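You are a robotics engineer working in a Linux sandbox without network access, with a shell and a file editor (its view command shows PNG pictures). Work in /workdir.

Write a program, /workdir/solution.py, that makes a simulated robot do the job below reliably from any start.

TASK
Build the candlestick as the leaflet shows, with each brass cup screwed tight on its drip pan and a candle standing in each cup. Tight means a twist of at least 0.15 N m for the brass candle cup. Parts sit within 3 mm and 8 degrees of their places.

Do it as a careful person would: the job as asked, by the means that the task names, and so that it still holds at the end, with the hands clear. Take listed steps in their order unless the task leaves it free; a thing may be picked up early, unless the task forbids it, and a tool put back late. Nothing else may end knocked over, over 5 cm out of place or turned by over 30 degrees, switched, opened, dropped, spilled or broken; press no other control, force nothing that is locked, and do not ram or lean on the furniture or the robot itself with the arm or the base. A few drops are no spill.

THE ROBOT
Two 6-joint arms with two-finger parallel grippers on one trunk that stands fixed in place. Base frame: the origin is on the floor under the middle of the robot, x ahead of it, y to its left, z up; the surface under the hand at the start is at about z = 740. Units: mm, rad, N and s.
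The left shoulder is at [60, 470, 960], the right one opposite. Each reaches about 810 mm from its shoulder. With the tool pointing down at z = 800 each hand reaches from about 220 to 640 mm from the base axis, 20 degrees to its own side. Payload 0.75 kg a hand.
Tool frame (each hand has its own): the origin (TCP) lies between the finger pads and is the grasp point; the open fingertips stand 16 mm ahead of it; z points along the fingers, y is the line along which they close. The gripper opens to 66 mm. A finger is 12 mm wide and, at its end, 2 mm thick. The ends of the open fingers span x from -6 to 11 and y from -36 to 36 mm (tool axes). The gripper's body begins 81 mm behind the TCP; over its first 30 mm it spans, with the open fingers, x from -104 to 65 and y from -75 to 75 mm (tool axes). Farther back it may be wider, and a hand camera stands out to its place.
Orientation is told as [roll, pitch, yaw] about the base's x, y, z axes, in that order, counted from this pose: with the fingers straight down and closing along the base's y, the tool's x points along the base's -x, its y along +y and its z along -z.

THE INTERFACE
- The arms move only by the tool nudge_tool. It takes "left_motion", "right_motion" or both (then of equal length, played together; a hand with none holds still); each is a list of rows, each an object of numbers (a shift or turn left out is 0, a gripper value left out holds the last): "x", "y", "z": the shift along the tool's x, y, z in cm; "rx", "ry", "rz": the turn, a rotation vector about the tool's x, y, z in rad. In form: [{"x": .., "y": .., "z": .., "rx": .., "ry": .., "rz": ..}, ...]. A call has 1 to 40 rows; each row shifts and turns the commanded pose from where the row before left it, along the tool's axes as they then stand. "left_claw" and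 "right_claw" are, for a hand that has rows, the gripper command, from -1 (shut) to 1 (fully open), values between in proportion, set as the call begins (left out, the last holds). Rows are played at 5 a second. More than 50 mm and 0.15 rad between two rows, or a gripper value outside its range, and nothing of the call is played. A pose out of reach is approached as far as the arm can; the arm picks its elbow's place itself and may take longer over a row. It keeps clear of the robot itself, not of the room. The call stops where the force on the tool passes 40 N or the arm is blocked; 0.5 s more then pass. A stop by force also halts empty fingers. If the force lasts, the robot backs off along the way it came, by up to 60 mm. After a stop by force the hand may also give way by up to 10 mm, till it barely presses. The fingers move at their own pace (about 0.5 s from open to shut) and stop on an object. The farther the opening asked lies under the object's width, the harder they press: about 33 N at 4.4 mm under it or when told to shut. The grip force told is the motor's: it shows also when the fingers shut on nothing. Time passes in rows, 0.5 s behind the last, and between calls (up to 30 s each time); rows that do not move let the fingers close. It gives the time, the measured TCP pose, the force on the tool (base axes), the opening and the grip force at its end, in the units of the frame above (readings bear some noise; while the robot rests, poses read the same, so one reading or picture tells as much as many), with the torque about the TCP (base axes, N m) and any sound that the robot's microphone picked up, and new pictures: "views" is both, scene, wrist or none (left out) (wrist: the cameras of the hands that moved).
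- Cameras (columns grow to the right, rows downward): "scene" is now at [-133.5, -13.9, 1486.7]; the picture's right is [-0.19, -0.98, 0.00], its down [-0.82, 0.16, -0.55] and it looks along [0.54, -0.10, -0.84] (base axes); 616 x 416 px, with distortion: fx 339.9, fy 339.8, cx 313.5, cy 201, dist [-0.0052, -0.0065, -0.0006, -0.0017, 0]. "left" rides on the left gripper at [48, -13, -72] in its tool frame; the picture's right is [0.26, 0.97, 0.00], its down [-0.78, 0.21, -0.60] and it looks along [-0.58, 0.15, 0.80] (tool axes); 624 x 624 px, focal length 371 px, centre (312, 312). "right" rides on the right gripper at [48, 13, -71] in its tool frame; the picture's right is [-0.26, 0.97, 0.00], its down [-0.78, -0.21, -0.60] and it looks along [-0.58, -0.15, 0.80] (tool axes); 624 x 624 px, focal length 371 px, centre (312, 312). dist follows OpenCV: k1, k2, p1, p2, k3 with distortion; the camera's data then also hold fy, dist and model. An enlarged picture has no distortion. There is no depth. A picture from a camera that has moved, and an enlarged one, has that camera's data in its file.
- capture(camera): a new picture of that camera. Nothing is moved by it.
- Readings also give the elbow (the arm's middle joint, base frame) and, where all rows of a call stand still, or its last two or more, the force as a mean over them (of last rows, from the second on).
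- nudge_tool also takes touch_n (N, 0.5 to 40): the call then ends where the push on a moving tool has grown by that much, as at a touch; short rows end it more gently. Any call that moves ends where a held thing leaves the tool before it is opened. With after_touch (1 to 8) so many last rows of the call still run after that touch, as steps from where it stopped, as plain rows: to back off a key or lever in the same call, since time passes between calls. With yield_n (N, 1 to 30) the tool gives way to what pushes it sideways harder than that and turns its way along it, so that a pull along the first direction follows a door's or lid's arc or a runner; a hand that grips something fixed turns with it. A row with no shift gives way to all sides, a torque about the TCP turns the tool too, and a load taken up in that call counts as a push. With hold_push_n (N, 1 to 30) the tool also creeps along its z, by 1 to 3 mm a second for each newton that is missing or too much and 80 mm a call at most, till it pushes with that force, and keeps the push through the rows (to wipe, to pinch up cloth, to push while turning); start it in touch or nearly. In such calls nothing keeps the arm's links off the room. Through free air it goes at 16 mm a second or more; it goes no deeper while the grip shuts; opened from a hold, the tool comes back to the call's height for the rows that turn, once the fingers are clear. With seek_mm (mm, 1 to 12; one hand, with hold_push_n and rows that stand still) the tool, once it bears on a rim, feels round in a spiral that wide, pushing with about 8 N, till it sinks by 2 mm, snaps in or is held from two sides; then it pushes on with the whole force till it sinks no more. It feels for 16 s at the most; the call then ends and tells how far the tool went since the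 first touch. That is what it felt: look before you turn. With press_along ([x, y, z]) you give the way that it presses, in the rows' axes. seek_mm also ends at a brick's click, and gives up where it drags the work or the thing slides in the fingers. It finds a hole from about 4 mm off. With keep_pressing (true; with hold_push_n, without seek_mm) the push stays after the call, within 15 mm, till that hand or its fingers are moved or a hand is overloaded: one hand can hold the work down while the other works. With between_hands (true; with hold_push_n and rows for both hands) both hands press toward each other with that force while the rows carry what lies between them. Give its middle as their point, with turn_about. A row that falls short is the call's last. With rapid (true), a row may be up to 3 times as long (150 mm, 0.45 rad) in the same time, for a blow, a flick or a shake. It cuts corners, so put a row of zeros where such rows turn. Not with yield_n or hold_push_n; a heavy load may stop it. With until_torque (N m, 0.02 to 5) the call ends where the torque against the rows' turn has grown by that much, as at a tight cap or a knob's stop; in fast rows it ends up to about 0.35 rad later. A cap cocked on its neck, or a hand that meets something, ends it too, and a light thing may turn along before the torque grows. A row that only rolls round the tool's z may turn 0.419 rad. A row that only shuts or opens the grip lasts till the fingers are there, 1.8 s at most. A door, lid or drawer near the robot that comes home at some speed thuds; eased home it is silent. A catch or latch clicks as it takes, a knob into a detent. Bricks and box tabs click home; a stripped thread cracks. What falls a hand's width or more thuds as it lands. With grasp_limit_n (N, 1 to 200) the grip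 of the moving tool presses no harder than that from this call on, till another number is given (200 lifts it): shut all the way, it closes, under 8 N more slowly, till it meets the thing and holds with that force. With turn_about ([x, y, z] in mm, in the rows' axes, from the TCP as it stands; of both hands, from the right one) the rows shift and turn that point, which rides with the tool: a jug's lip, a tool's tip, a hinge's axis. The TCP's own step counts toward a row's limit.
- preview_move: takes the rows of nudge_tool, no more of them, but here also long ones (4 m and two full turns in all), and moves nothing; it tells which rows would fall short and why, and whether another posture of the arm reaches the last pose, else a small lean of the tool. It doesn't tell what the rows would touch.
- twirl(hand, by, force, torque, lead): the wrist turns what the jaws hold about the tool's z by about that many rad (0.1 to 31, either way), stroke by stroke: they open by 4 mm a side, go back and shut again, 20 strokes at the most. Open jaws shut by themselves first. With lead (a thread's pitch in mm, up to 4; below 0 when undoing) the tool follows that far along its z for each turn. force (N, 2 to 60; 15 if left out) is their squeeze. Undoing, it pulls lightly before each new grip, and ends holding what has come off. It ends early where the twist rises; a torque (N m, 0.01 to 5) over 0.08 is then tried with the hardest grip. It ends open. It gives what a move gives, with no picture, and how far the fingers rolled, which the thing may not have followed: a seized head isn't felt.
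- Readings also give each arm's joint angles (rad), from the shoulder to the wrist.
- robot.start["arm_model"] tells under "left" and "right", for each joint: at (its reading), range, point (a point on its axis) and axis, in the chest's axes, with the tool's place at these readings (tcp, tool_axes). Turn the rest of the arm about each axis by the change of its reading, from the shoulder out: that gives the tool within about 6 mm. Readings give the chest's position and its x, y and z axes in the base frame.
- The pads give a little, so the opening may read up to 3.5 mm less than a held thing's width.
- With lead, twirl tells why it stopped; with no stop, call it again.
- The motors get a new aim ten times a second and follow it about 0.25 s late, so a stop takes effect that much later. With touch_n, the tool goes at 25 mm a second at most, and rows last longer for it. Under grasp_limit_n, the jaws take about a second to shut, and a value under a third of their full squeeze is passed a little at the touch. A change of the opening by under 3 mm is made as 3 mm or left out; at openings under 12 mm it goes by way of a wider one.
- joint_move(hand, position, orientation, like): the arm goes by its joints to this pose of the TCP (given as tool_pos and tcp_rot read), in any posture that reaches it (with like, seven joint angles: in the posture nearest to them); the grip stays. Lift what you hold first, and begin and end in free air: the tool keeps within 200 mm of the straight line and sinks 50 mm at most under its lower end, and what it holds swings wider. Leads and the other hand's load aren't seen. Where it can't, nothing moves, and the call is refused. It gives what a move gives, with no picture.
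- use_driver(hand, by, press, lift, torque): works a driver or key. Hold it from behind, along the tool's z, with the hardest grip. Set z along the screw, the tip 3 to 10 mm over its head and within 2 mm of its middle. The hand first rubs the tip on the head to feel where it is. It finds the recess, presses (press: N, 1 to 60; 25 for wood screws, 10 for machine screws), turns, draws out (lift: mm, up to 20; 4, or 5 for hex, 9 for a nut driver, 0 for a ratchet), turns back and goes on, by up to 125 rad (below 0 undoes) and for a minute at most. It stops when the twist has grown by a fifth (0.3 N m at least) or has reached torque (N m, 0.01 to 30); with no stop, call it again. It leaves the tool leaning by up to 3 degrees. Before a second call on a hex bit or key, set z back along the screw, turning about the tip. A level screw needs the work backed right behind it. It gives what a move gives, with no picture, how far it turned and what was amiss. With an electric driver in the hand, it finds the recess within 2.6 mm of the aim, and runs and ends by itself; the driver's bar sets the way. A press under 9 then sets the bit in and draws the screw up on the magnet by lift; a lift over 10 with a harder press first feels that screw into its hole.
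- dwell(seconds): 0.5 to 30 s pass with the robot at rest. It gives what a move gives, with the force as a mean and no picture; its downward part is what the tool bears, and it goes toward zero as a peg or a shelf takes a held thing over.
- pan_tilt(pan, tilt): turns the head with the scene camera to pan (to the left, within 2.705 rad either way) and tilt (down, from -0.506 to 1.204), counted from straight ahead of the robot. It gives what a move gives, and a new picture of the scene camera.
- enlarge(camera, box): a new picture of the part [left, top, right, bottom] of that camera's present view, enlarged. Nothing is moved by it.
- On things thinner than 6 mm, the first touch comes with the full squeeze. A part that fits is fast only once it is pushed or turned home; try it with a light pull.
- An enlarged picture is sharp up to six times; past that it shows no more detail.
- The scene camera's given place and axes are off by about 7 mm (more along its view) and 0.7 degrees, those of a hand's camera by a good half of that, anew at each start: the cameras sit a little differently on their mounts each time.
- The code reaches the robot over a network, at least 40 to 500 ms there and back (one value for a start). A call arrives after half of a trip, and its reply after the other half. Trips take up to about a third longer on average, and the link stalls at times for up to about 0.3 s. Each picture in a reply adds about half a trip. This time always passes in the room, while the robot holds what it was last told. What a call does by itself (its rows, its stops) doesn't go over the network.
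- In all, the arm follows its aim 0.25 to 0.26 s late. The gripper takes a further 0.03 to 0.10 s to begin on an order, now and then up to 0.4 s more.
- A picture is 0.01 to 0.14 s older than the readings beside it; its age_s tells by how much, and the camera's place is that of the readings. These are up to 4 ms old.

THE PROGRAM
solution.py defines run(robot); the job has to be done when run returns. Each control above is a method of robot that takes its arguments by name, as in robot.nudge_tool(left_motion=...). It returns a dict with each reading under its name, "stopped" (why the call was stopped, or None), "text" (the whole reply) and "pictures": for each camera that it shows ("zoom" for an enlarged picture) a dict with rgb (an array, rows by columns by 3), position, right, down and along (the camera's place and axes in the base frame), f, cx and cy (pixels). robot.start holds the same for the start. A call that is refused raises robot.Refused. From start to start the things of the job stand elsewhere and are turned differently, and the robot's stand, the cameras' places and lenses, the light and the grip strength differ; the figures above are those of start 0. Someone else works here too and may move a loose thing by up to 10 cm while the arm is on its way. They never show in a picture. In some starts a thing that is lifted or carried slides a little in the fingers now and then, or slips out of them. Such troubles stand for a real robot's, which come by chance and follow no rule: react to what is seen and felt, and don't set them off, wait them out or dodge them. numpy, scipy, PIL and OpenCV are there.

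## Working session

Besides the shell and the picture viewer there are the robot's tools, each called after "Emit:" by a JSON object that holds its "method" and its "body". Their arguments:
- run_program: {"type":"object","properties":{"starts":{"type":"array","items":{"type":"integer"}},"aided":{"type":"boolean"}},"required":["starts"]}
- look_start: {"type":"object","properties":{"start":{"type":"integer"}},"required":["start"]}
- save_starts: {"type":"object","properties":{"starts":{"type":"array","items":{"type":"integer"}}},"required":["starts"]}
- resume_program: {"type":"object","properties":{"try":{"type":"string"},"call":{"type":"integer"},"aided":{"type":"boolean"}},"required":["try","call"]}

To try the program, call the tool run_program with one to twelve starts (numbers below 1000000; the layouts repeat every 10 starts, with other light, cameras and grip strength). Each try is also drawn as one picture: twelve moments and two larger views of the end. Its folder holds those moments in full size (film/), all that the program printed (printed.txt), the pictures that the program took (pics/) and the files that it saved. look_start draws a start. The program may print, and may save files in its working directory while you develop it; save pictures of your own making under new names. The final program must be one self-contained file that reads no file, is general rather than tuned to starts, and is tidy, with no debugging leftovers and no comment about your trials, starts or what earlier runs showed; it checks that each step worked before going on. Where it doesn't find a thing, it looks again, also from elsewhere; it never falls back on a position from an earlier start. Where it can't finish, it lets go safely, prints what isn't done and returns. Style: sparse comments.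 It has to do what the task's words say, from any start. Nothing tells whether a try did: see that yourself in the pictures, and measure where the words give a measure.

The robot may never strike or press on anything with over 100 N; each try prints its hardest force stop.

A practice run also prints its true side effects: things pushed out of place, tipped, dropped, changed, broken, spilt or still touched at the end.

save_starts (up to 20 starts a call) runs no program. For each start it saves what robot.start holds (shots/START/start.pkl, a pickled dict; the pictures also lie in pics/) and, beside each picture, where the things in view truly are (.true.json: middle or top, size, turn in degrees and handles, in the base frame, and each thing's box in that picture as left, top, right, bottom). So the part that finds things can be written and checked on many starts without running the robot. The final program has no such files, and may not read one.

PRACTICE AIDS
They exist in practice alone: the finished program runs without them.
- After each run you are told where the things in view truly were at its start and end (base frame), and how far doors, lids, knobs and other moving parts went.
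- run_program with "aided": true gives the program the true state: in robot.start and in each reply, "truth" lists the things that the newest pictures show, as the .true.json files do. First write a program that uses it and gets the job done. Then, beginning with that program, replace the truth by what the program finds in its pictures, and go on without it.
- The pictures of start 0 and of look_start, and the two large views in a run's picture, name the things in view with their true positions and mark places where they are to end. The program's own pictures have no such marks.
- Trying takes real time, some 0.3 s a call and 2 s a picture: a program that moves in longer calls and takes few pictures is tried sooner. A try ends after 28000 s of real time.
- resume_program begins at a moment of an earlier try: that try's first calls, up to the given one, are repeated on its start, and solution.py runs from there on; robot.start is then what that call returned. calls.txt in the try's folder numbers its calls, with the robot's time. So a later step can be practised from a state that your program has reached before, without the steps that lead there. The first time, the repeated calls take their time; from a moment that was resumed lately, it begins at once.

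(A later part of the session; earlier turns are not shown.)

```bash
cd /workdir; cat dev/i_eyes.py dev/f_belief.py
```

```text
# ---------------------------------------------------------------- keeping track of the parts

class Eyes:
    """Holds the belief about the parts and feeds it from the cameras."""

    def __init__(self, robot):
        self.robot, self.belief = robot, Belief()
        self.hands = [Hand(robot, self.belief, name) for name in HANDS]
        self.parts = [Part(self.belief, kind) for kind in KINDS for _ in range(kind.count)]
        self.slots = make_slots()
        self.foot = self.slots[0].part = self.parts[0]
        self.scene = self.ground = None
        self.missed, self.doubtful, self.begun = [], False, False

    def of_kind(self, kind):
        return [p for p in self.parts if p.kind is kind]

    def lost(self):
        return [p for p in self.parts if not p.known and p.kind.grip]

    def lose(self, part, how):
        part.known = False
        self.missed.append((part.kind, part.T))
        raise Trouble("the %s %s" % (part.kind.name, how))

    def obstacles(self, *but):
        return np.vstack([self.ground.spheres] + [p.spheres for p in self.parts if p.known and p not in but])

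    def bodies(self, viewer, *but):
        camera = inv(viewer.T)
        bodies = [(p.kind.shape, camera @ p.T) for p in self.parts if p.known and p not in but]
        for hand in self.hands:
            if viewer is hand.camera:
                bodies += [(blades(hand.width), camera @ hand.T), (roots(hand.width), camera @ hand.T)]
        return [(shape, T) for shape, T in bodies if shape.stuff == BLACK or apply(T, shape.middle)[2] > 10]

    def overview(self):
        """The whole work area, stitched from enlarged pictures of the scene camera."""
        if self.scene is None:
            self.wide = View.of(self.robot.pan_tilt(pan=0.0, tilt=0.88)["pictures"]["scene"])
            self.scene = Node(self.belief, None, self.wide.T, variances(8, 8, 14, 0.014, 0.014, 0.014))
        wide, pics = self.wide, []
        for near, far in ((BENCH[0, 0] - 15, 470), (440, BENCH[1, 0] + 50)):
            uv = wide.project([(x, y, TABLE) for x in (near, far) for y in BENCH[:, 1]])
            low, high = np.maximum(uv.min(0), 0), np.minimum(uv.max(0), (wide.w, wide.h))
            edges = np.linspace(low[0], high[0], 4)
            for left, right in zip(edges, edges[1:]):
                box = [max(int(left) - 3, 0), int(low[1]), min(int(right) + 3, wide.w), int(high[1])]
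                pics.append(self.robot.enlarge(camera="scene", box=box)["pictures"]["zoom"])
        view = View.stitched(pics, 1100)
        view.T = self.scene.T
        return view

    def map_ground(self, view, colours):
        leaflet = self.parts[-1]
        self.wide.T = self.scene.T
        leaflet.lay(leaflet_in(self.wide), 10, 0.02)
        self.measure(view, self.scene, leaflet, least=0.3)
        self.ground = Ground(view, colours, self.bodies(self.scene))

    def picture(self, hand):
        pic = hand.reply.get("pictures", {}).pop(hand.name, None) or self.robot.capture(camera=hand.name)["pictures"][hand.name]
        view = View.of(pic)
        view.T = hand.camera.T
        return view

    def adopt(self, view, viewer, anyhow=False, region=BENCH, colours=None):
        """Looks in the picture for the parts whose place is not known, resting as usual or anyhow."""
        lost = self.lost() + [p for p in self.of_kind(RACK) if not (p.known or anyhow)]
        wanted = {p.kind: (sum(o.kind is p.kind for o in lost), rests_of(p.kind, anyhow)) for p in lost}
        fingers = [b for b in self.bodies(viewer) if b[0].stuff == BLACK]
        phantoms = [(kind, T) for kind, T in self.missed if sum(k is kind and norm((F - T)[:3, 3]) < 8 for k, F in self.missed) == 2]
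        known = [(p.kind, p.T) for p in self.parts if p.known and (self.foot.known or not p.mounted)]
        cluttered = lambda X: self.begun and self.ground.marked(self.ground.clutter, X)
        for sighting in detect(view, wanted, known + phantoms, fingers, region, colours, cluttered) if lost else ():
            part = next(p for p in self.of_kind(sighting.kind) if not p.known)
            part.lay(sighting.T, 40, 0.3)
            part.turn_known, part.vague = False, anyhow and viewer is self.scene
            self.belief.fuse(viewer, part, sighting.fit, model_noise(view, part.kind.shape, sighting.fit.T))
        view.T = viewer.T

    def blur(self, view, shape, T, S):
        """How far off in pixels the outline may be, as a whole and at its ends."""
        sight = T[:3, :3].T @ apply(T, shape.middle)
        J = (np.eye(3) - np.outer(unit(sight), unit(sight))) @ np.c_[np.eye(3), np.cross(np.eye(3), shape.middle).T]
        ends = shape.radius * np.sqrt(np.trace(S[3:, 3:]) + unit(sight) @ S[:3, :3] @ unit(sight) / norm(sight) ** 2)
        return np.sqrt(np.linalg.eigvalsh(J @ S @ J.T)[-1]) * view.f / norm(sight), ends * view.f / norm(sight)

    def measure(self, view, viewer, part, doubt=None, least=0.5):
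        """Fits the part where it is expected, give or take `doubt`; tells the fit, and believes a good one."""
        shape = part.kind.shape
        T, _, S = self.belief.between(viewer, part)
        hiding = overlapping(view, shape, T, self.bodies(viewer, part))
        noise, extra = model_noise(view, shape, T), np.zeros((6, 6)) if doubt is None else doubt
        whole, ends = self.blur(view, shape, T, S + extra)
        reach = float(np.clip(3 + ends, 4, 9))
        fitted = lambda start, cov: fit_edges(view, [(shape, np.eye(4))], start, np.linalg.inv(cov + noise), hiding,
                                              min(3 * whole, 70) if whole > 1.7 else 0, (reach, 0.7 * reach, 3, 2))
        fit = fitted(T, S + extra)
        if part.kind.symmetry == 4 and not part.mounted and view.f > 1.6 * norm(T[:3, 3]):
            unsure = part is self.foot and not part.turn_known and self.slots[2].part is None
            if unsure or part is not self.foot and fit.share < 0.9:
                loose = extra + variances(0, 0, 0, 0, 0, 0.2)
                turned = max((fitted(T @ frame(R=rot_z(a)), S + loose) for a in (0, 0.26, -0.26, 0.52, -0.52, 0.78)), key=lambda f: f.share)
                if unsure or turned.share > fit.share + 0.06:
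                    fit, extra, part.turn_known = turned, loose, turned.share >= least
        if fit.share >= least and fit.count >= 18:
            part.loosen(extra)
            fit.believed = self.belief.fuse(viewer, part, fit, noise, 40)
        view.T = viewer.T
        return fit

    def in_view(self, view, farthest):
        camera, seen = inv(view.T), []
        for p in self.parts:
            P = apply(camera, p.middle)
            if p.known and p.kind is not LEAFLET and P[2] > 20 and norm(P) < farthest + p.kind.shape.radius:
                if view.inside(view.pixel(P), -0.5 * p.kind.shape.radius * view.f / P[2]):
                    seen.append((norm(P) - p.kind.shape.radius, p))
        return [p for _, p in sorted(seen, key=lambda s: s[0])]

    def orient(self, view, viewer):
        """Puts the camera right by all loose parts at once, while its own place is too vague for single fits."""
        parts = [p for p in self.in_view(view, 520) if p.parent is None]
        if not parts:
            return
        anchor = min(parts, key=lambda p: norm(view.project(p.middle) - view.c))
        T, _, S = self.belief.between(viewer, anchor)
        whole, _ = self.blur(view, anchor.kind.shape, T, S)
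        if whole > 7 and len(parts) > 2:
            group = [(p.kind.shape, inv(anchor.T) @ p.T) for p in parts]
            fingers = [b for b in self.bodies(viewer) if b[0].stuff == BLACK]
            fit = max((fit_edges(view, group, frame(R=rot_z(roll)) @ T, np.linalg.inv(S + variances(2, 2, 2, 0.01, 0.01, 0.01)), fingers,
                                 min(3 * whole, 75), (14, 10, 7, 5, 4, 3)) for roll in (0, -0.05, 0.05)), key=lambda f: f.count)
            if fit.share > 0.25:
                self.belief.fuse(viewer, anchor, fit, variances(2, 2, 2, 0.008, 0.008, 0.008))
                view.T = viewer.T

    def look(self, hand, *sought):
        """Updates what the hand's camera sees; true if all the sought parts are found."""
        view = self.picture(hand)
        self.orient(view, hand.camera)
        others = [p for p in self.in_view(view, 380) if p not in sought and p is not hand.held][:7]
        fits = {p: self.measure(view, hand.camera, p, least=0.5 if p in sought else 0.6) for p in list(sought) + others}
        for part in sought:
            for shift, turn in ((2, 0.06), (6, 0.2)):
                if not fits[part].believed or fits[part].share < 0.7:
                    rocks = part.kind is CUP and rest_of(part.T) == LYING
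                    lean, rise = (turn, shift) if part.parent else (turn, shift / 3) if rocks else (0.003, 0.2)
                    doubt = in_own_axes(part.local, (shift, shift, rise, lean, lean, turn))
                    again = self.measure(view, hand.camera, part, doubt, max(0.55, fits[part].share + 0.1))
                    fits[part] = again if again.believed else fits[part]
        self.view, self.fits = view, fits
        return all(fits[p].believed for p in sought)

    def look_for(self, hand, part):
        """Looks at a part on the table; where it is not as expected, or was seen only from afar, it is sought afresh."""
        seen = self.look(hand, part)
        if (not seen or part.vague) and not (part is self.foot and self.slots[1].part):
            before, X = part.T, part.middle
            part.known = False
            self.adopt(self.view, hand.camera, True, np.clip([X[:2] - 140, X[:2] + 140], *BENCH))
            if seen and not part.known:
                part.known = True
            elif part.known and part is self.foot:
                self.keep_turn(before)
            seen, part.vague = part.known, False
        return seen

    def keep_turn(self, T):
        """Of the foot's four like turns, takes the one nearest to T."""
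        quarter = np.pi / 2 * np.round(heading(self.foot.T[:3, :3].T @ T[:3, 0]) / (np.pi / 2))
        if quarter and self.foot.known:
            self.foot.lay(self.foot.T @ frame(R=rot_z(quarter)), 2.0, 0.05)

    def find_candlestick(self, view, colours):
        """Looks for the foot with all that is on it as one thing, within a quarter turn of where it was."""
        base = frame(self.foot.T[:3, 3], rot_z(np.pi / 2))
        built = [(slot.kind, inv(base) @ slot.planned(self.foot.T)) for slot in self.slots if slot.part]
        shape = Shape([(apply(T, kind.shape.V[a:b]), stuff) for kind, T in built for a, b, stuff in kind.shape.pieces])
        whole = Kind("candlestick", shape, [spheres_at(*b) for b in built], 2, None)
        for sighting in detect(view, {whole: (1, [UPRIGHT])}, [], (), base[:2, 3] + [[-130], [130]], colours):
            move = untwist(inv(base) @ sighting.T)
            if norm(move[:2]) > 4 or abs(move[5]) > 0.04:
                self.foot.lay(sighting.T @ inv(base) @ self.foot.T, 3.0, 0.03)
                for slot in self.slots[1:5]:
                    if slot.done:
                        slot.mount(slot.part)

    def check_fingers(self, hand, view):
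        """Finds where the camera sits on the hand from the fingers' outline."""
        T = inv(hand.camera.local)
        fit = max((fit_edges(view, [(blades(hand.width), np.eye(4))], shifted(T, (0, 0, dz)), spread(8, 8, 8, 0.005, 0.005, 0.005),
                             [(roots(hand.width), shifted(T, (0, 0, dz)))], 40, (16, 10, 6, 4, 3, 2)) for dz in (-10, -3, 4, 11)),
                  key=lambda f: f.share)
        good = fit.share > 0.75 and self.belief.fuse(hand.camera, hand.tool, fit, variances(0.2, 0.2, 0.3, 0.002, 0.002, 0.002))
        view.T = hand.camera.T
        return good

# ---------------------------------------------------------------- one Kalman filter over hands, cameras and parts

def adjoint(T):
    A = np.kron(np.eye(2), T[:3, :3])
    A[:3, 3:] = np.cross(T[:3, 3], T[:3, :3].T).T
    return A


def variances(*sigmas):
    return np.diag(np.square(sigmas))


class Belief:
    def __init__(self):
        self.P, self.nodes = np.zeros((0, 0)), []

    def add(self, node, size):
        self.nodes.append(node)
        self.P = np.pad(self.P, (0, size))
        return slice(len(self.P) - size, len(self.P))

    def between(self, viewer, node):
        """Frame of the node in the viewer's, its Jacobian and its covariance."""
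        T = inv(viewer.T) @ node.T
        A = node.jacobian() - adjoint(inv(T)) @ viewer.jacobian()
        return T, A, A @ self.P @ A.T

    def fuse(self, viewer, node, fit, noise, gate=np.inf):
        T, A, S = self.between(viewer, node)
        gain = np.linalg.inv(np.eye(6) + fit.H @ (S + noise))
        pull = gain @ (fit.H @ untwist(inv(T) @ fit.T) + fit.v)
        if pull @ (S + noise) @ pull > gate:
            return False
        PA = self.P @ A.T
        for n in self.nodes:
            n.correct(PA[n.at] @ pull)
        self.P -= PA @ gain @ fit.H @ PA.T
        self.P = (self.P + self.P.T) / 2
        return True


class Node:
    """A frame told in its parent's, or in the base frame."""

    def __init__(self, belief, parent, local, cov):
        self.belief, self.at = belief, belief.add(self, 6)
        self.put(parent, local, cov)

    def put(self, parent, local, cov):
        self.parent, self.local = parent, local
        self.belief.P[self.at] = self.belief.P[:, self.at] = 0
        self.loosen(cov)

    def loosen(self, cov):
        self.belief.P[self.at, self.at] += cov

    def forget(self, keep, cov):
        """Lets an error that wanders with the posture decay towards zero."""
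        self.local = twist(keep * untwist(self.local))
        self.belief.P[self.at] *= keep
        self.belief.P[:, self.at] *= keep
        self.loosen((1 - keep ** 2) * cov)

    def correct(self, d):
        self.local = self.local @ twist(d)

    @property
    def T(self):
        return self.local if self.parent is None else self.parent.T @ self.local

    def jacobian(self):
        J = np.zeros((6, len(self.belief.P))) if self.parent is None else adjoint(inv(self.local)) @ self.parent.jacobian()
        J[:, self.at] += np.eye(6)
        return J


class Linkage:
    """An arm whose joints' zeros and whose shoulder lie a little off."""

    def __init__(self, belief, hand):
        self.belief, self.hand, self.at = belief, hand, belief.add(self, 9)
        self.q, self.bias = np.zeros(6), np.zeros(9)
        belief.P[self.at, self.at] = variances(0.02, 0.006, 0.008, 0.05, 0.03, 0.05, 4, 4, 3)

    def correct(self, d):
        self.bias = self.bias + d

    def pose(self, q):
        T = forward(self.hand, q + self.bias[:6])
        T[..., :3, 3] += self.bias[6:]
        return T

    def solve(self, T):
        return backward(self.hand, frames(T[..., :3, 3] - self.bias[6:], T[..., :3, :3])) - self.bias[:6]

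    @property
    def T(self):
        return self.pose(self.q)

    def jacobian(self):
        J, T = np.zeros((6, len(self.belief.P))), self.T
        D = inv(T) @ self.pose(self.q + 1e-6 * np.eye(6))
        J[:, self.at] = np.c_[np.c_[D[:, :3, 3], D[:, 2, 1], D[:, 0, 2], D[:, 1, 0]].T / 1e-6, np.r_[T[:3, :3].T, np.zeros((3, 3))]]
        return J


class Part(Node):
    """A part: on the table (no parent), in a hand, or on the candlestick."""

    def __init__(self, belief, kind):
        super().__init__(belief, None, np.eye(4), np.zeros((6, 6)))
        self.kind, self.known, self.mounted = kind, False, False
        self.turn_known = self.vague = False

    def lay(self, T, shift, turn):
        self.put(None, T, in_own_axes(T, (shift, shift, 0.15, 0.003, 0.003, turn if self.kind.symmetry or rest_of(T) == LYING else 0.003)))
        self.known, self.mounted = True, False

    @property
    def spheres(self):
        return spheres_at(self.kind, self.T)

    @property
    def middle(self):
        return apply(self.T, self.kind.shape.middle)


def model_noise(view, shape, T):
    """What a fit may be off by, because the shape is known only so well."""
    sight = T[:3, :3].T @ apply(T, shape.middle)
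    error = shape.roughness + 0.3 * norm(sight) / view.f
    depth = np.r_[sight * error / shape.radius, 0, 0, 0]
    return variances(*[error] * 3, *[1.5 * error / shape.radius] * 3) + np.outer(depth, depth)
```

```bash
cd /workdir; cat dev/k_plan.py
```

```text
# ---------------------------------------------------------------- choosing the next move

class Move:
    """A part is taken with a grasp and set down at `goal`, or fitted into `slot`, turned by `goal`."""

    def __init__(self, cost, hand=None, part=None, grasp=None, goal=None, slot=None):
        self.cost, self.hand, self.part, self.grasp, self.goal, self.slot = cost, hand, part, grasp, goal, slot

    def __bool__(self):
        return bool(np.isfinite(self.cost))

    def __lt__(self, other):
        return self.cost < other.cost


NO_MOVE = Move(np.inf)


def reach_of(hand, X):
    return np.linalg.norm(np.asarray(X)[..., :2] - SHOULDER[hand.name][:2], axis=-1)


def placed(T, X):
    """The points X for each of the frames T."""
    return T[:, None, :3, 3] + np.atleast_2d(X)[:, :3] @ T[:, :3, :3].transpose(0, 2, 1)


class Planner(Skills):
    def __init__(self, robot):
        super().__init__(robot)
        self.site, self.reserved, self.unrest = None, {}, 0.0
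        self.random = np.random.default_rng(0)

    def loose(self, *kinds):
        return [p for kind in kinds or (LONG, SHORT, CANDLE, BALL, SPACER, PAN, CUP) for p in self.of_kind(kind) if p.known and not p.mounted]

    def pick_costs(self, hand, part, grasps, spheres=None):
        G, spheres = part.T @ grasps.G, self.obstacles(part) if spheres is None else spheres
        cost = rate(hand, G, grasps, spheres, hover_over(part.kind, G, part.T), lifting=False)
        slide = overload(hand, G, grasps) * np.isfinite(cost)
        if slide.any():
            way, free = slideway(hand, part, spheres)
            slid = frames(G[:, :3, 3] + np.minimum(slide, free)[:, None] * way, G[:, :3, :3])
            cost = np.where(slide > 0, np.maximum(cost, rate(hand, slid, grasps, spheres, 30 * UP, wanted=slide > 0)) + 0.7 + slide / 50, cost)
        return cost + self.unrest * self.random.random(len(cost))

    # -- where the candlestick is to stand

    def planned_spheres(self, site, kind):
        """The candlestick as it will be by the time that the last part of this kind is fetched."""
        last = max(i for i, slot in enumerate(self.slots) if slot.kind is kind) + (kind.count > 1)
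        return np.vstack([spheres_at(slot.kind, slot.planned(site)) for slot in self.slots[:last]])

    def track_gap(self, kind, T, site):
        """By how much parts at the frames T keep out of the way of the foot and of the growing candlestick."""
        X, margin = placed(T, kind.spheres), kind.spheres[:, 3] + (26 if kind is CANDLE else 12)
        built = self.planned_spheres(site, kind)
        way = built[built[:, 2] - built[:, 3] < TABLE + kind.height + 45][::2]
        if not self.slots[0].done:
            way = np.vstack([way, balls(np.linspace(self.foot.T[:3, 3], site[:3, 3], 12), 64)])
        return (flat_gaps(X, way).min(2) - margin).min(1)

    def way_gap(self, kind, T, site):
        """The same, with room for the hand that fetches them."""
        built = self.planned_spheres(site, kind)
        grip = apply(resting(kind, UPRIGHT), UP * (kind.grip[0] + kind.grip[1]))[2]
        access = np.where(built[:, 2] + built[:, 3] > grip + 62, 78, 30 + kind.grip[2] / 2)
        return np.minimum(self.track_gap(kind, T, site), (flat_gaps(placed(T, kind.shape.middle)[:, 0], built) - access).min(1))

    def screwers(self, site):
        """For each cup's place, the hands that can stand upright over it."""
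        able = {}
        for slot in self.slots:
            if slot.kind is CUP:
                X = apply(slot.planned(site), UP * (slot.entry + 30.5 + 24))
                G = [frame(X, rot_z(heading(X - SHOULDER[hand.name])) @ DOWNWARD) for hand in self.hands]
                able[slot] = [hand for hand, T in zip(self.hands, G) if hand.solve(T)[2] > (0.25 if self.slots[0].done else 0.38)]
        return able

    def sites(self):
        """Places and turns for the foot from which every stud is within a hand's reach, the likeliest first."""
        cups = np.array([p.middle for p in self.loose(CUP)]).reshape(-1, 3)
        nearer = [(reach_of(hand, cups) < reach_of(other, cups) + 40).sum() for hand, other in (self.hands, self.hands[::-1])]
        rated = []
        for x, y, turn in grid(range(300, 406, 15), range(-125, 151, 25), np.radians(range(-90, 90, 15))):
            site = frame((x, y, TABLE), rot_z(heading(self.foot.T[:3, 0]) + turn))
            studs = np.array([slot.planned(site)[:3, 3] for slot in self.slots if slot.kind is CUP])
            able = list(self.screwers(site).values())
            if all(able) and studs[:, 0].min() > 240 and self.ground.carries(site[:3, 3], 72):
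                strain = sum((np.maximum(reach_of(hand, studs) - 560, 0) ** 2).sum() for hand in self.hands) / 120 ** 2
                handed = sum(max(able.count([hand]) - n, 0) for hand, n in zip(self.hands, nearer))
                blocking = sum(self.way_gap(p.kind, p.T[None], site)[0] < 0 for p in self.loose() if p.kind is not CUP)
                if gap(self.planned_spheres(site, CANDLE), self.obstacles(self.foot, *self.loose())) > 15:
                    rated.append((strain + 1.2 * handed + blocking + (wrap(turn, np.pi / 2) / 0.6) ** 2, site))
        kept = []
        for _, site in sorted(rated, key=lambda r: r[0]):
            if all(norm((site - K)[:2, 3]) > 40 or abs(wrap(heading(site[:3, 0]) - heading(K[:3, 0]), np.pi)) > 0.5 for K in kept):
                kept.append(site)
        return kept

    def choose_site(self):
        """Takes the site for which the whole job comes out cheapest on paper."""
        best, hits = (np.inf, None), 0
        for site in self.sites()[:24]:
            if hits < 5 and self.drags(site, self.obstacles(self.foot, *self.loose())):
                cost = self.rehearse(site, min(best[0] + 12, 400))
                best, hits = min(best, (cost, site), key=lambda b: b[0]), hits + np.isfinite(cost)
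        if best[1] is None:
            raise Trouble("no place is found for the foot from which the job can be done")
        self.site, self.reserved = best[1], {}

    def rehearse(self, site, budget=400.0, standing=False):
        """The cost of the rest of the job, with the moves made only on paper."""
        saved = [(thing, dict(vars(thing))) for thing in self.parts + self.slots + [self]]
        self.site, self.reserved, total, moved = site, {}, 0.0, []
        self.slots[0].done |= standing
        try:
            while not all(slot.done for slot in self.slots):
                move = self.plan()
                total += move.cost + 3
                moved.append(move.part)
                if total + 3 * sum(not slot.done for slot in self.slots[1:]) > budget or moved.count(move.part) > 5:
                    return np.inf
                part, slot = move.part, move.slot
                if part is self.foot:
                    part.local, slot.done = site, True
                elif slot:
                    part.parent, part.local, part.mounted = slot.carrier.part, slot.local, True
                    slot.part, slot.done = part, True
                else:
                    part.local = rested(part.kind, move.goal)
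            return total
        finally:
            for thing, state in saved:
                vars(thing).update(state)

    def drag_way(self, site):
        start = self.foot.T
        goal = site @ frame(R=rot_z(np.pi / 2 * np.round(heading(site[:3, :3].T @ start[:3, 0]) / (np.pi / 2))))
        return np.array([blend(start, goal, s) for s in np.linspace(0, 1, 9)])

    def drags(self, site, spheres):
        """The ways of sliding the foot to the site, the best first."""
        grasps, way, moves = grasp_sets(FOOT, UPRIGHT)[0], self.drag_way(site), []
        for hand in self.hands:
            G = way[:, None] @ grasps.G
            q = hand.solve(G)
            spare = leeway(q).min(0)
            cost = np.where((spare > 0.02) & (np.abs(np.diff(q, axis=0)).max((0, 2)) < 0.45), 0.1 / (spare + 0.03), np.inf)
            cost += (grasps.table[:, 2] / 60) ** 2 + self.unrest * self.random.random(len(cost))
            for step in (0, 8, 4, 2, 6):
                hover = hover_over(FOOT, G[step], way[step]) * (step in (0, 8))
                cost += 0.2 * rate(hand, G[step], grasps, spheres, hover, wanted=np.isfinite(cost))
            moves += [Move(cost[i], hand, self.foot, grasps[i], way, self.slots[0]) for i in np.flatnonzero(np.isfinite(cost))]
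        return sorted(moves)

    # -- clearing the site, standing cups up, bringing parts nearer

    def hands_for(self, part):
        """The hands that may fit the part; a cup has to stand where its hand can take it upright."""
        if part.kind is not CUP:
            return self.hands
        able = [hands for slot, hands in self.screwers(self.site).items() if slot.part is None]
        cups = sorted(self.loose(CUP), key=lambda p: -p.middle[1])
        for hand, order in zip(self.hands, (cups, cups[::-1])):
            if order.index(part) < able.count([hand]):
                return [hand]
        return [hand for hand in self.hands if any(hand in hands for hands in able)] or self.hands

    def lack(self, part, T, hands, reach):
        """What is still to be done about a part at the frames T before it can be fitted."""
        beyond = np.min([reach_of(hand, placed(T, part.kind.shape.middle)[:, 0]) for hand in hands], 0) - reach
        lack = np.maximum(3.0 * (self.way_gap(part.kind, T, self.site) < 0), np.where(beyond > 0, 3.5 + beyond / 100, 0))
        return np.where(T[:, 2, 2] < -0.7, 12.0, np.where(T[:, 2, 2] < 0.7, 8.0, lack))

    def spots(self, part, rest):
        """Free places on the table, and how crowded each is."""
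        kind, spheres = part.kind, self.obstacles(part)
        kept_free = [S for p, (T, S) in self.reserved.items() if p is not part and norm(p.T - T) < 15]
        X = grid(np.arange(235, 680, 18), np.arange(-430, 440, 18), [TABLE])
        X = X[self.ground.carries(X, 34) & (cKDTree(spheres[:, :2]).query(X[:, :2])[0] > 38)
              & (np.min([reach_of(h, X) for h in self.hands], 0) > 230) & (np.linalg.norm((X - part.middle)[:, :2], axis=1) > 25 * (rest == rest_of(part.T) == UPRIGHT))]
        yaws = np.arange(0, np.pi, np.pi / 8) if kind.symmetry == 2 else np.arange(0, 2 * np.pi, np.pi / 4) if rest == LYING else [0]
        poses = np.array([resting(kind, rest, yaw=yaw) for yaw in yaws])
        X = X[::2 if len(yaws) > 1 else 1, None] * (1, 1, 0)
        T = frames(X + poses[:, :3, 3], poses[:, :3, :3]).reshape(-1, 4, 4)
        S = kind.spheres[::3] if len(kind.spheres) > 12 else kind.spheres
        points, tall = placed(T, S), spheres[:, 2] + spheres[:, 3] > TABLE + 50
        gaps = np.min([cKDTree(spheres[m, :2]).query(points[..., :2])[0] - extra for m, extra in ((~tall, 10), (tall, 18))], 0) - S[:, 3]
        ok = (gaps.min(1) > (14 if kind.symmetry == 2 else 22)) & self.ground.carries(points, 14).all(1)
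        for room_needed in kept_free:
            ok &= (flat_gaps(points, room_needed).min(2) - S[:, 3]).min(1) > 0
        return T[ok], 2.5 * np.exp(-gaps.min(1)[ok] / 30) + 0.6 * ~self.ground.carries(T[ok, :3, 3], 65)

    def relay(self, part, hands, reach, sets, forced=False):
        """The best move that leaves the part better placed on the table."""
        kind, rest_now, best = part.kind, rest_of(part.T), NO_MOVE
        picks = [(hand, grasps, self.pick_costs(hand, part, grasps)) for grasps in grasp_sets(kind, rest_now)[sets] for hand in self.hands]
        picks = [pick for pick in picks if np.isfinite(pick[2]).any()]
        spheres, now = self.obstacles(part), max(self.lack(part, part.T[None], hands, reach)[0], 7.0 * forced)
        for rest in {UPRIGHT: [UPRIGHT], LYING: [UPRIGHT, LYING], UPSIDE_DOWN: [LYING] * bool(kind.side)}[rest_now]:
            if best or not picks:
                break
            T, crowding = self.spots(part, rest)
            lack = self.lack(part, T, hands, reach)
            worth = np.where((lack < now - 0.4) | (rest == LYING), lack + crowding, np.inf) + np.linalg.norm(T[:, :3, 3] - part.T[:3, 3], axis=1) / 500
            worth += np.maximum(np.min([reach_of(hand, T[:, :3, 3]) for hand in hands], 0) - 520, 0) / 100
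            if rest == LYING:
                worth += 3 * (self.track_gap(kind, T, self.site) < 0)
            for hand, grasps, first in picks:
                families = grasps.families(2 * (kind.symmetry == 2))
                wanted = np.isin(families, families[first < first.min() + 1.5 + 3 * (len(families) < 700)])
                tried, hits = np.zeros((0, 4, 4)), 0
                for k in np.argsort(np.where(reach_of(hand, T[:, :3, 3]) < 730, worth, np.inf)):
                    if worth[k] + first.min() >= best.cost or hits > 5 or len(tried) > 90:
                        break
                    if (np.abs(tried - T[k]) * (60, 60, 60, 1)).max((1, 2), initial=0).min(initial=99) < 30:
                        continue
                    tried = np.concatenate([tried, T[k:k + 1]])
                    G = T[k] @ grasps.G
                    cost, i, j = best_pair(first, rate(hand, G, grasps, spheres, hover_over(kind, G, T[k]), wanted=wanted), families)
                    if rest == LYING and np.isfinite(cost):
                        cost += self.erecting_cost(kind, T[k], spheres, hands)
                    if np.isfinite(cost):
                        best, hits = min(best, Move(cost + worth[k], hand, part, grasps[i], G[j] @ inv(grasps.G[i]))), hits + 1
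        return best

    def erecting_cost(self, kind, T, spheres, hands):
        """How well a part that lies at T can be taken for standing it up."""
        grasps = grasp_sets(kind, LYING)[0]
        steep = np.abs(grasps.table[:, 1]) < 60
        return min(rate(h, T @ grasps.G, grasps, spheres, 45 * UP, wanted=steep).min() + 2 * (h not in hands) for h in self.hands)

    def shift(self, part, sets=slice(None)):
        return self.relay(part, self.hands_for(part), 570 if part.kind is CUP else 2000, sets, forced=True)

    def unblock(self, part, tries):
        """Moves a loose part that is in the way of one of the tries: (cost, hand, tool frames, opening)."""
        near, rated = [p for p in self.loose() if p is not part], []
        for cost, hand, G, opening in tries:
            blockers = [p for p in near if room(hand, hand.solve(G), opening, p.spheres).min() < 4]
            rated.append((cost + 3 * len(blockers), blockers, G))
        tried = set()
        for _, blockers, G in sorted(rated, key=lambda r: r[0]):
            self.reserved[part] = part.T, balls(placed(G, [(0, 0, 0), (0, 0, -90), (-70, 0, -120), (0, 0, -170)]).reshape(-1, 3), 85)
            for blocker in blockers if not tried.intersection(blockers) else ():
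                move = self.shift(blocker, slice(1)) or self.shift(blocker, slice(1, None))
                if move:
                    return move
                tried.add(blocker)
        self.reserved.pop(part, None)
        return NO_MOVE

    def free(self, part):
        """Moves a neighbour that keeps the hands from the part."""
        tries, fixed = [], self.obstacles(*self.loose())
        for extra, grasps in enumerate(grasp_sets(part.kind, rest_of(part.T))):
            for hand in self.hands:
                cost = self.pick_costs(hand, part, grasps, fixed)
                for i in np.argsort(cost)[:min(12, np.isfinite(cost).sum())]:
                    G = part.T @ grasps.G[i]
                    slide = overload(hand, G, grasps) * unit((SHOULDER[hand.name] - part.middle) * (1, 1, 0))
                    way = np.array([G, shifted(G, hover_over(part.kind, G, part.T)), shifted(G, 1.2 * slide)])
                    tries.append((cost[i] + 2 * extra, hand, way, grasps.opening))
        return self.unblock(part, tries)

    def improve(self, wants, forced=False):
        """A move for the first of the wants (part, hands, reach) that can be met, by the plainest means."""
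        for sets in (slice(1), slice(1, None), None):
            for part, hands, reach in wants:
                move = self.relay(part, hands, reach, sets, forced) if sets else self.free(part)
                if move:
                    return move
        return NO_MOVE

    def tidy(self):
        """A move towards a clear site with all cups upright, and then the foot's own move."""
        wants = [(p, self.hands_for(p), 570 if p.kind is CUP else 2000) for p in self.loose()]
        wants = [want for want in wants if self.lack(want[0], want[0].T[None], *want[1:])[0] > 0]
        move = self.improve(sorted(wants, key=lambda w: (w[0].kind is CUP) * (1000 * rest_of(w[0].T) + w[0].middle[0])))
        if move or any(self.track_gap(p.kind, p.T[None], self.site)[0] < -5 for p, _, _ in wants):
            return move
        return min(self.drags(self.site, self.obstacles(self.foot)), default=NO_MOVE) or self.unblock(self.foot, [
            (m.cost, m.hand, m.goal[::2] @ m.grasp.G, m.grasp.opening) for m in self.drags(self.site, self.obstacles(self.foot, *self.loose()))[:12]])

    # -- building

    def place_costs(self, hand, slot, grasps, spheres, between):
        lift = {BALL: 36, LONG: 8}.get(slot.kind, 0)
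        return rate(hand, slot.T @ frame(UP * lift) @ grasps.G, grasps, spheres, UP * (slot.entry + 24 - lift), between,
                    np.abs(grasps.table[:, 1]) < (1 if slot.kind is CUP else 46))

    def fitting(self, slots):
        """A move that fills one of these places, or that helps towards it."""
        kind, best, least, able = slots[0].kind, NO_MOVE, np.inf, []
        grasps, parts = grasp_sets(kind, UPRIGHT)[0], self.loose(kind)
        picks = [(hand, p, self.pick_costs(hand, p, grasps)) for p in parts if rest_of(p.T) == UPRIGHT for hand in self.hands_for(p)]
        for slot in slots:
            costs = {hand: self.place_costs(hand, slot, grasps, *self.around(slot.T)) for hand in self.hands}
            costs = {hand: cost for hand, cost in costs.items() if np.isfinite(cost).any()}
            able += list(costs)
            for hand, part, first in (pick for pick in picks if pick[0] in costs):
                cost, i, j = best_pair(first, costs[hand], grasps.families(kind.symmetry))
                order = slot.T[2, 3] / 12 - reach_of(hand, slot.T[:3, 3]) / 40 + 10 * len(costs) * (kind is CUP) + 0.3 * (hand.name in self.parked)
                if cost + order < least:
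                    on_axis = frame(hand.flange.local[:3, 3] * (1, 1, 0) * (kind is CUP))
                    best = Move(cost, hand, part, grasps[i]._replace(G=grasps.G[i] @ on_axis), (grasps.G[j] @ inv(grasps.G[i]))[:3, :3], slot)
                    least = cost + order
        if best:
            return best
        wants = [(p, [hand for hand in self.hands_for(p) if hand in able], 540) for p in parts]
        wants = [want for want in wants if want[1]]
        return self.improve(wants) or self.improve(wants, forced=True) or self.clear_slot(slots, grasps)

    def clear_slot(self, slots, grasps):
        """Moves a loose part that keeps the hands from the candlestick."""
        tries = []
        for slot in slots:
            for hand in self.hands:
                cost = self.place_costs(hand, slot, grasps, *self.around(slot.T, *self.loose()))
                tries += [(cost[i], hand, slot.T @ grasps.G[i:i + 1], grasps.opening) for i in np.argsort(cost)[:min(8, np.isfinite(cost).sum())]]
        return self.unblock(self.foot, tries)

    def plan(self):
        open_slots = [slot for slot in self.slots if not slot.done]
        return self.tidy() if open_slots[0].kind is FOOT else self.fitting([slot for slot in open_slots if slot.kind is open_slots[0].kind])
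```

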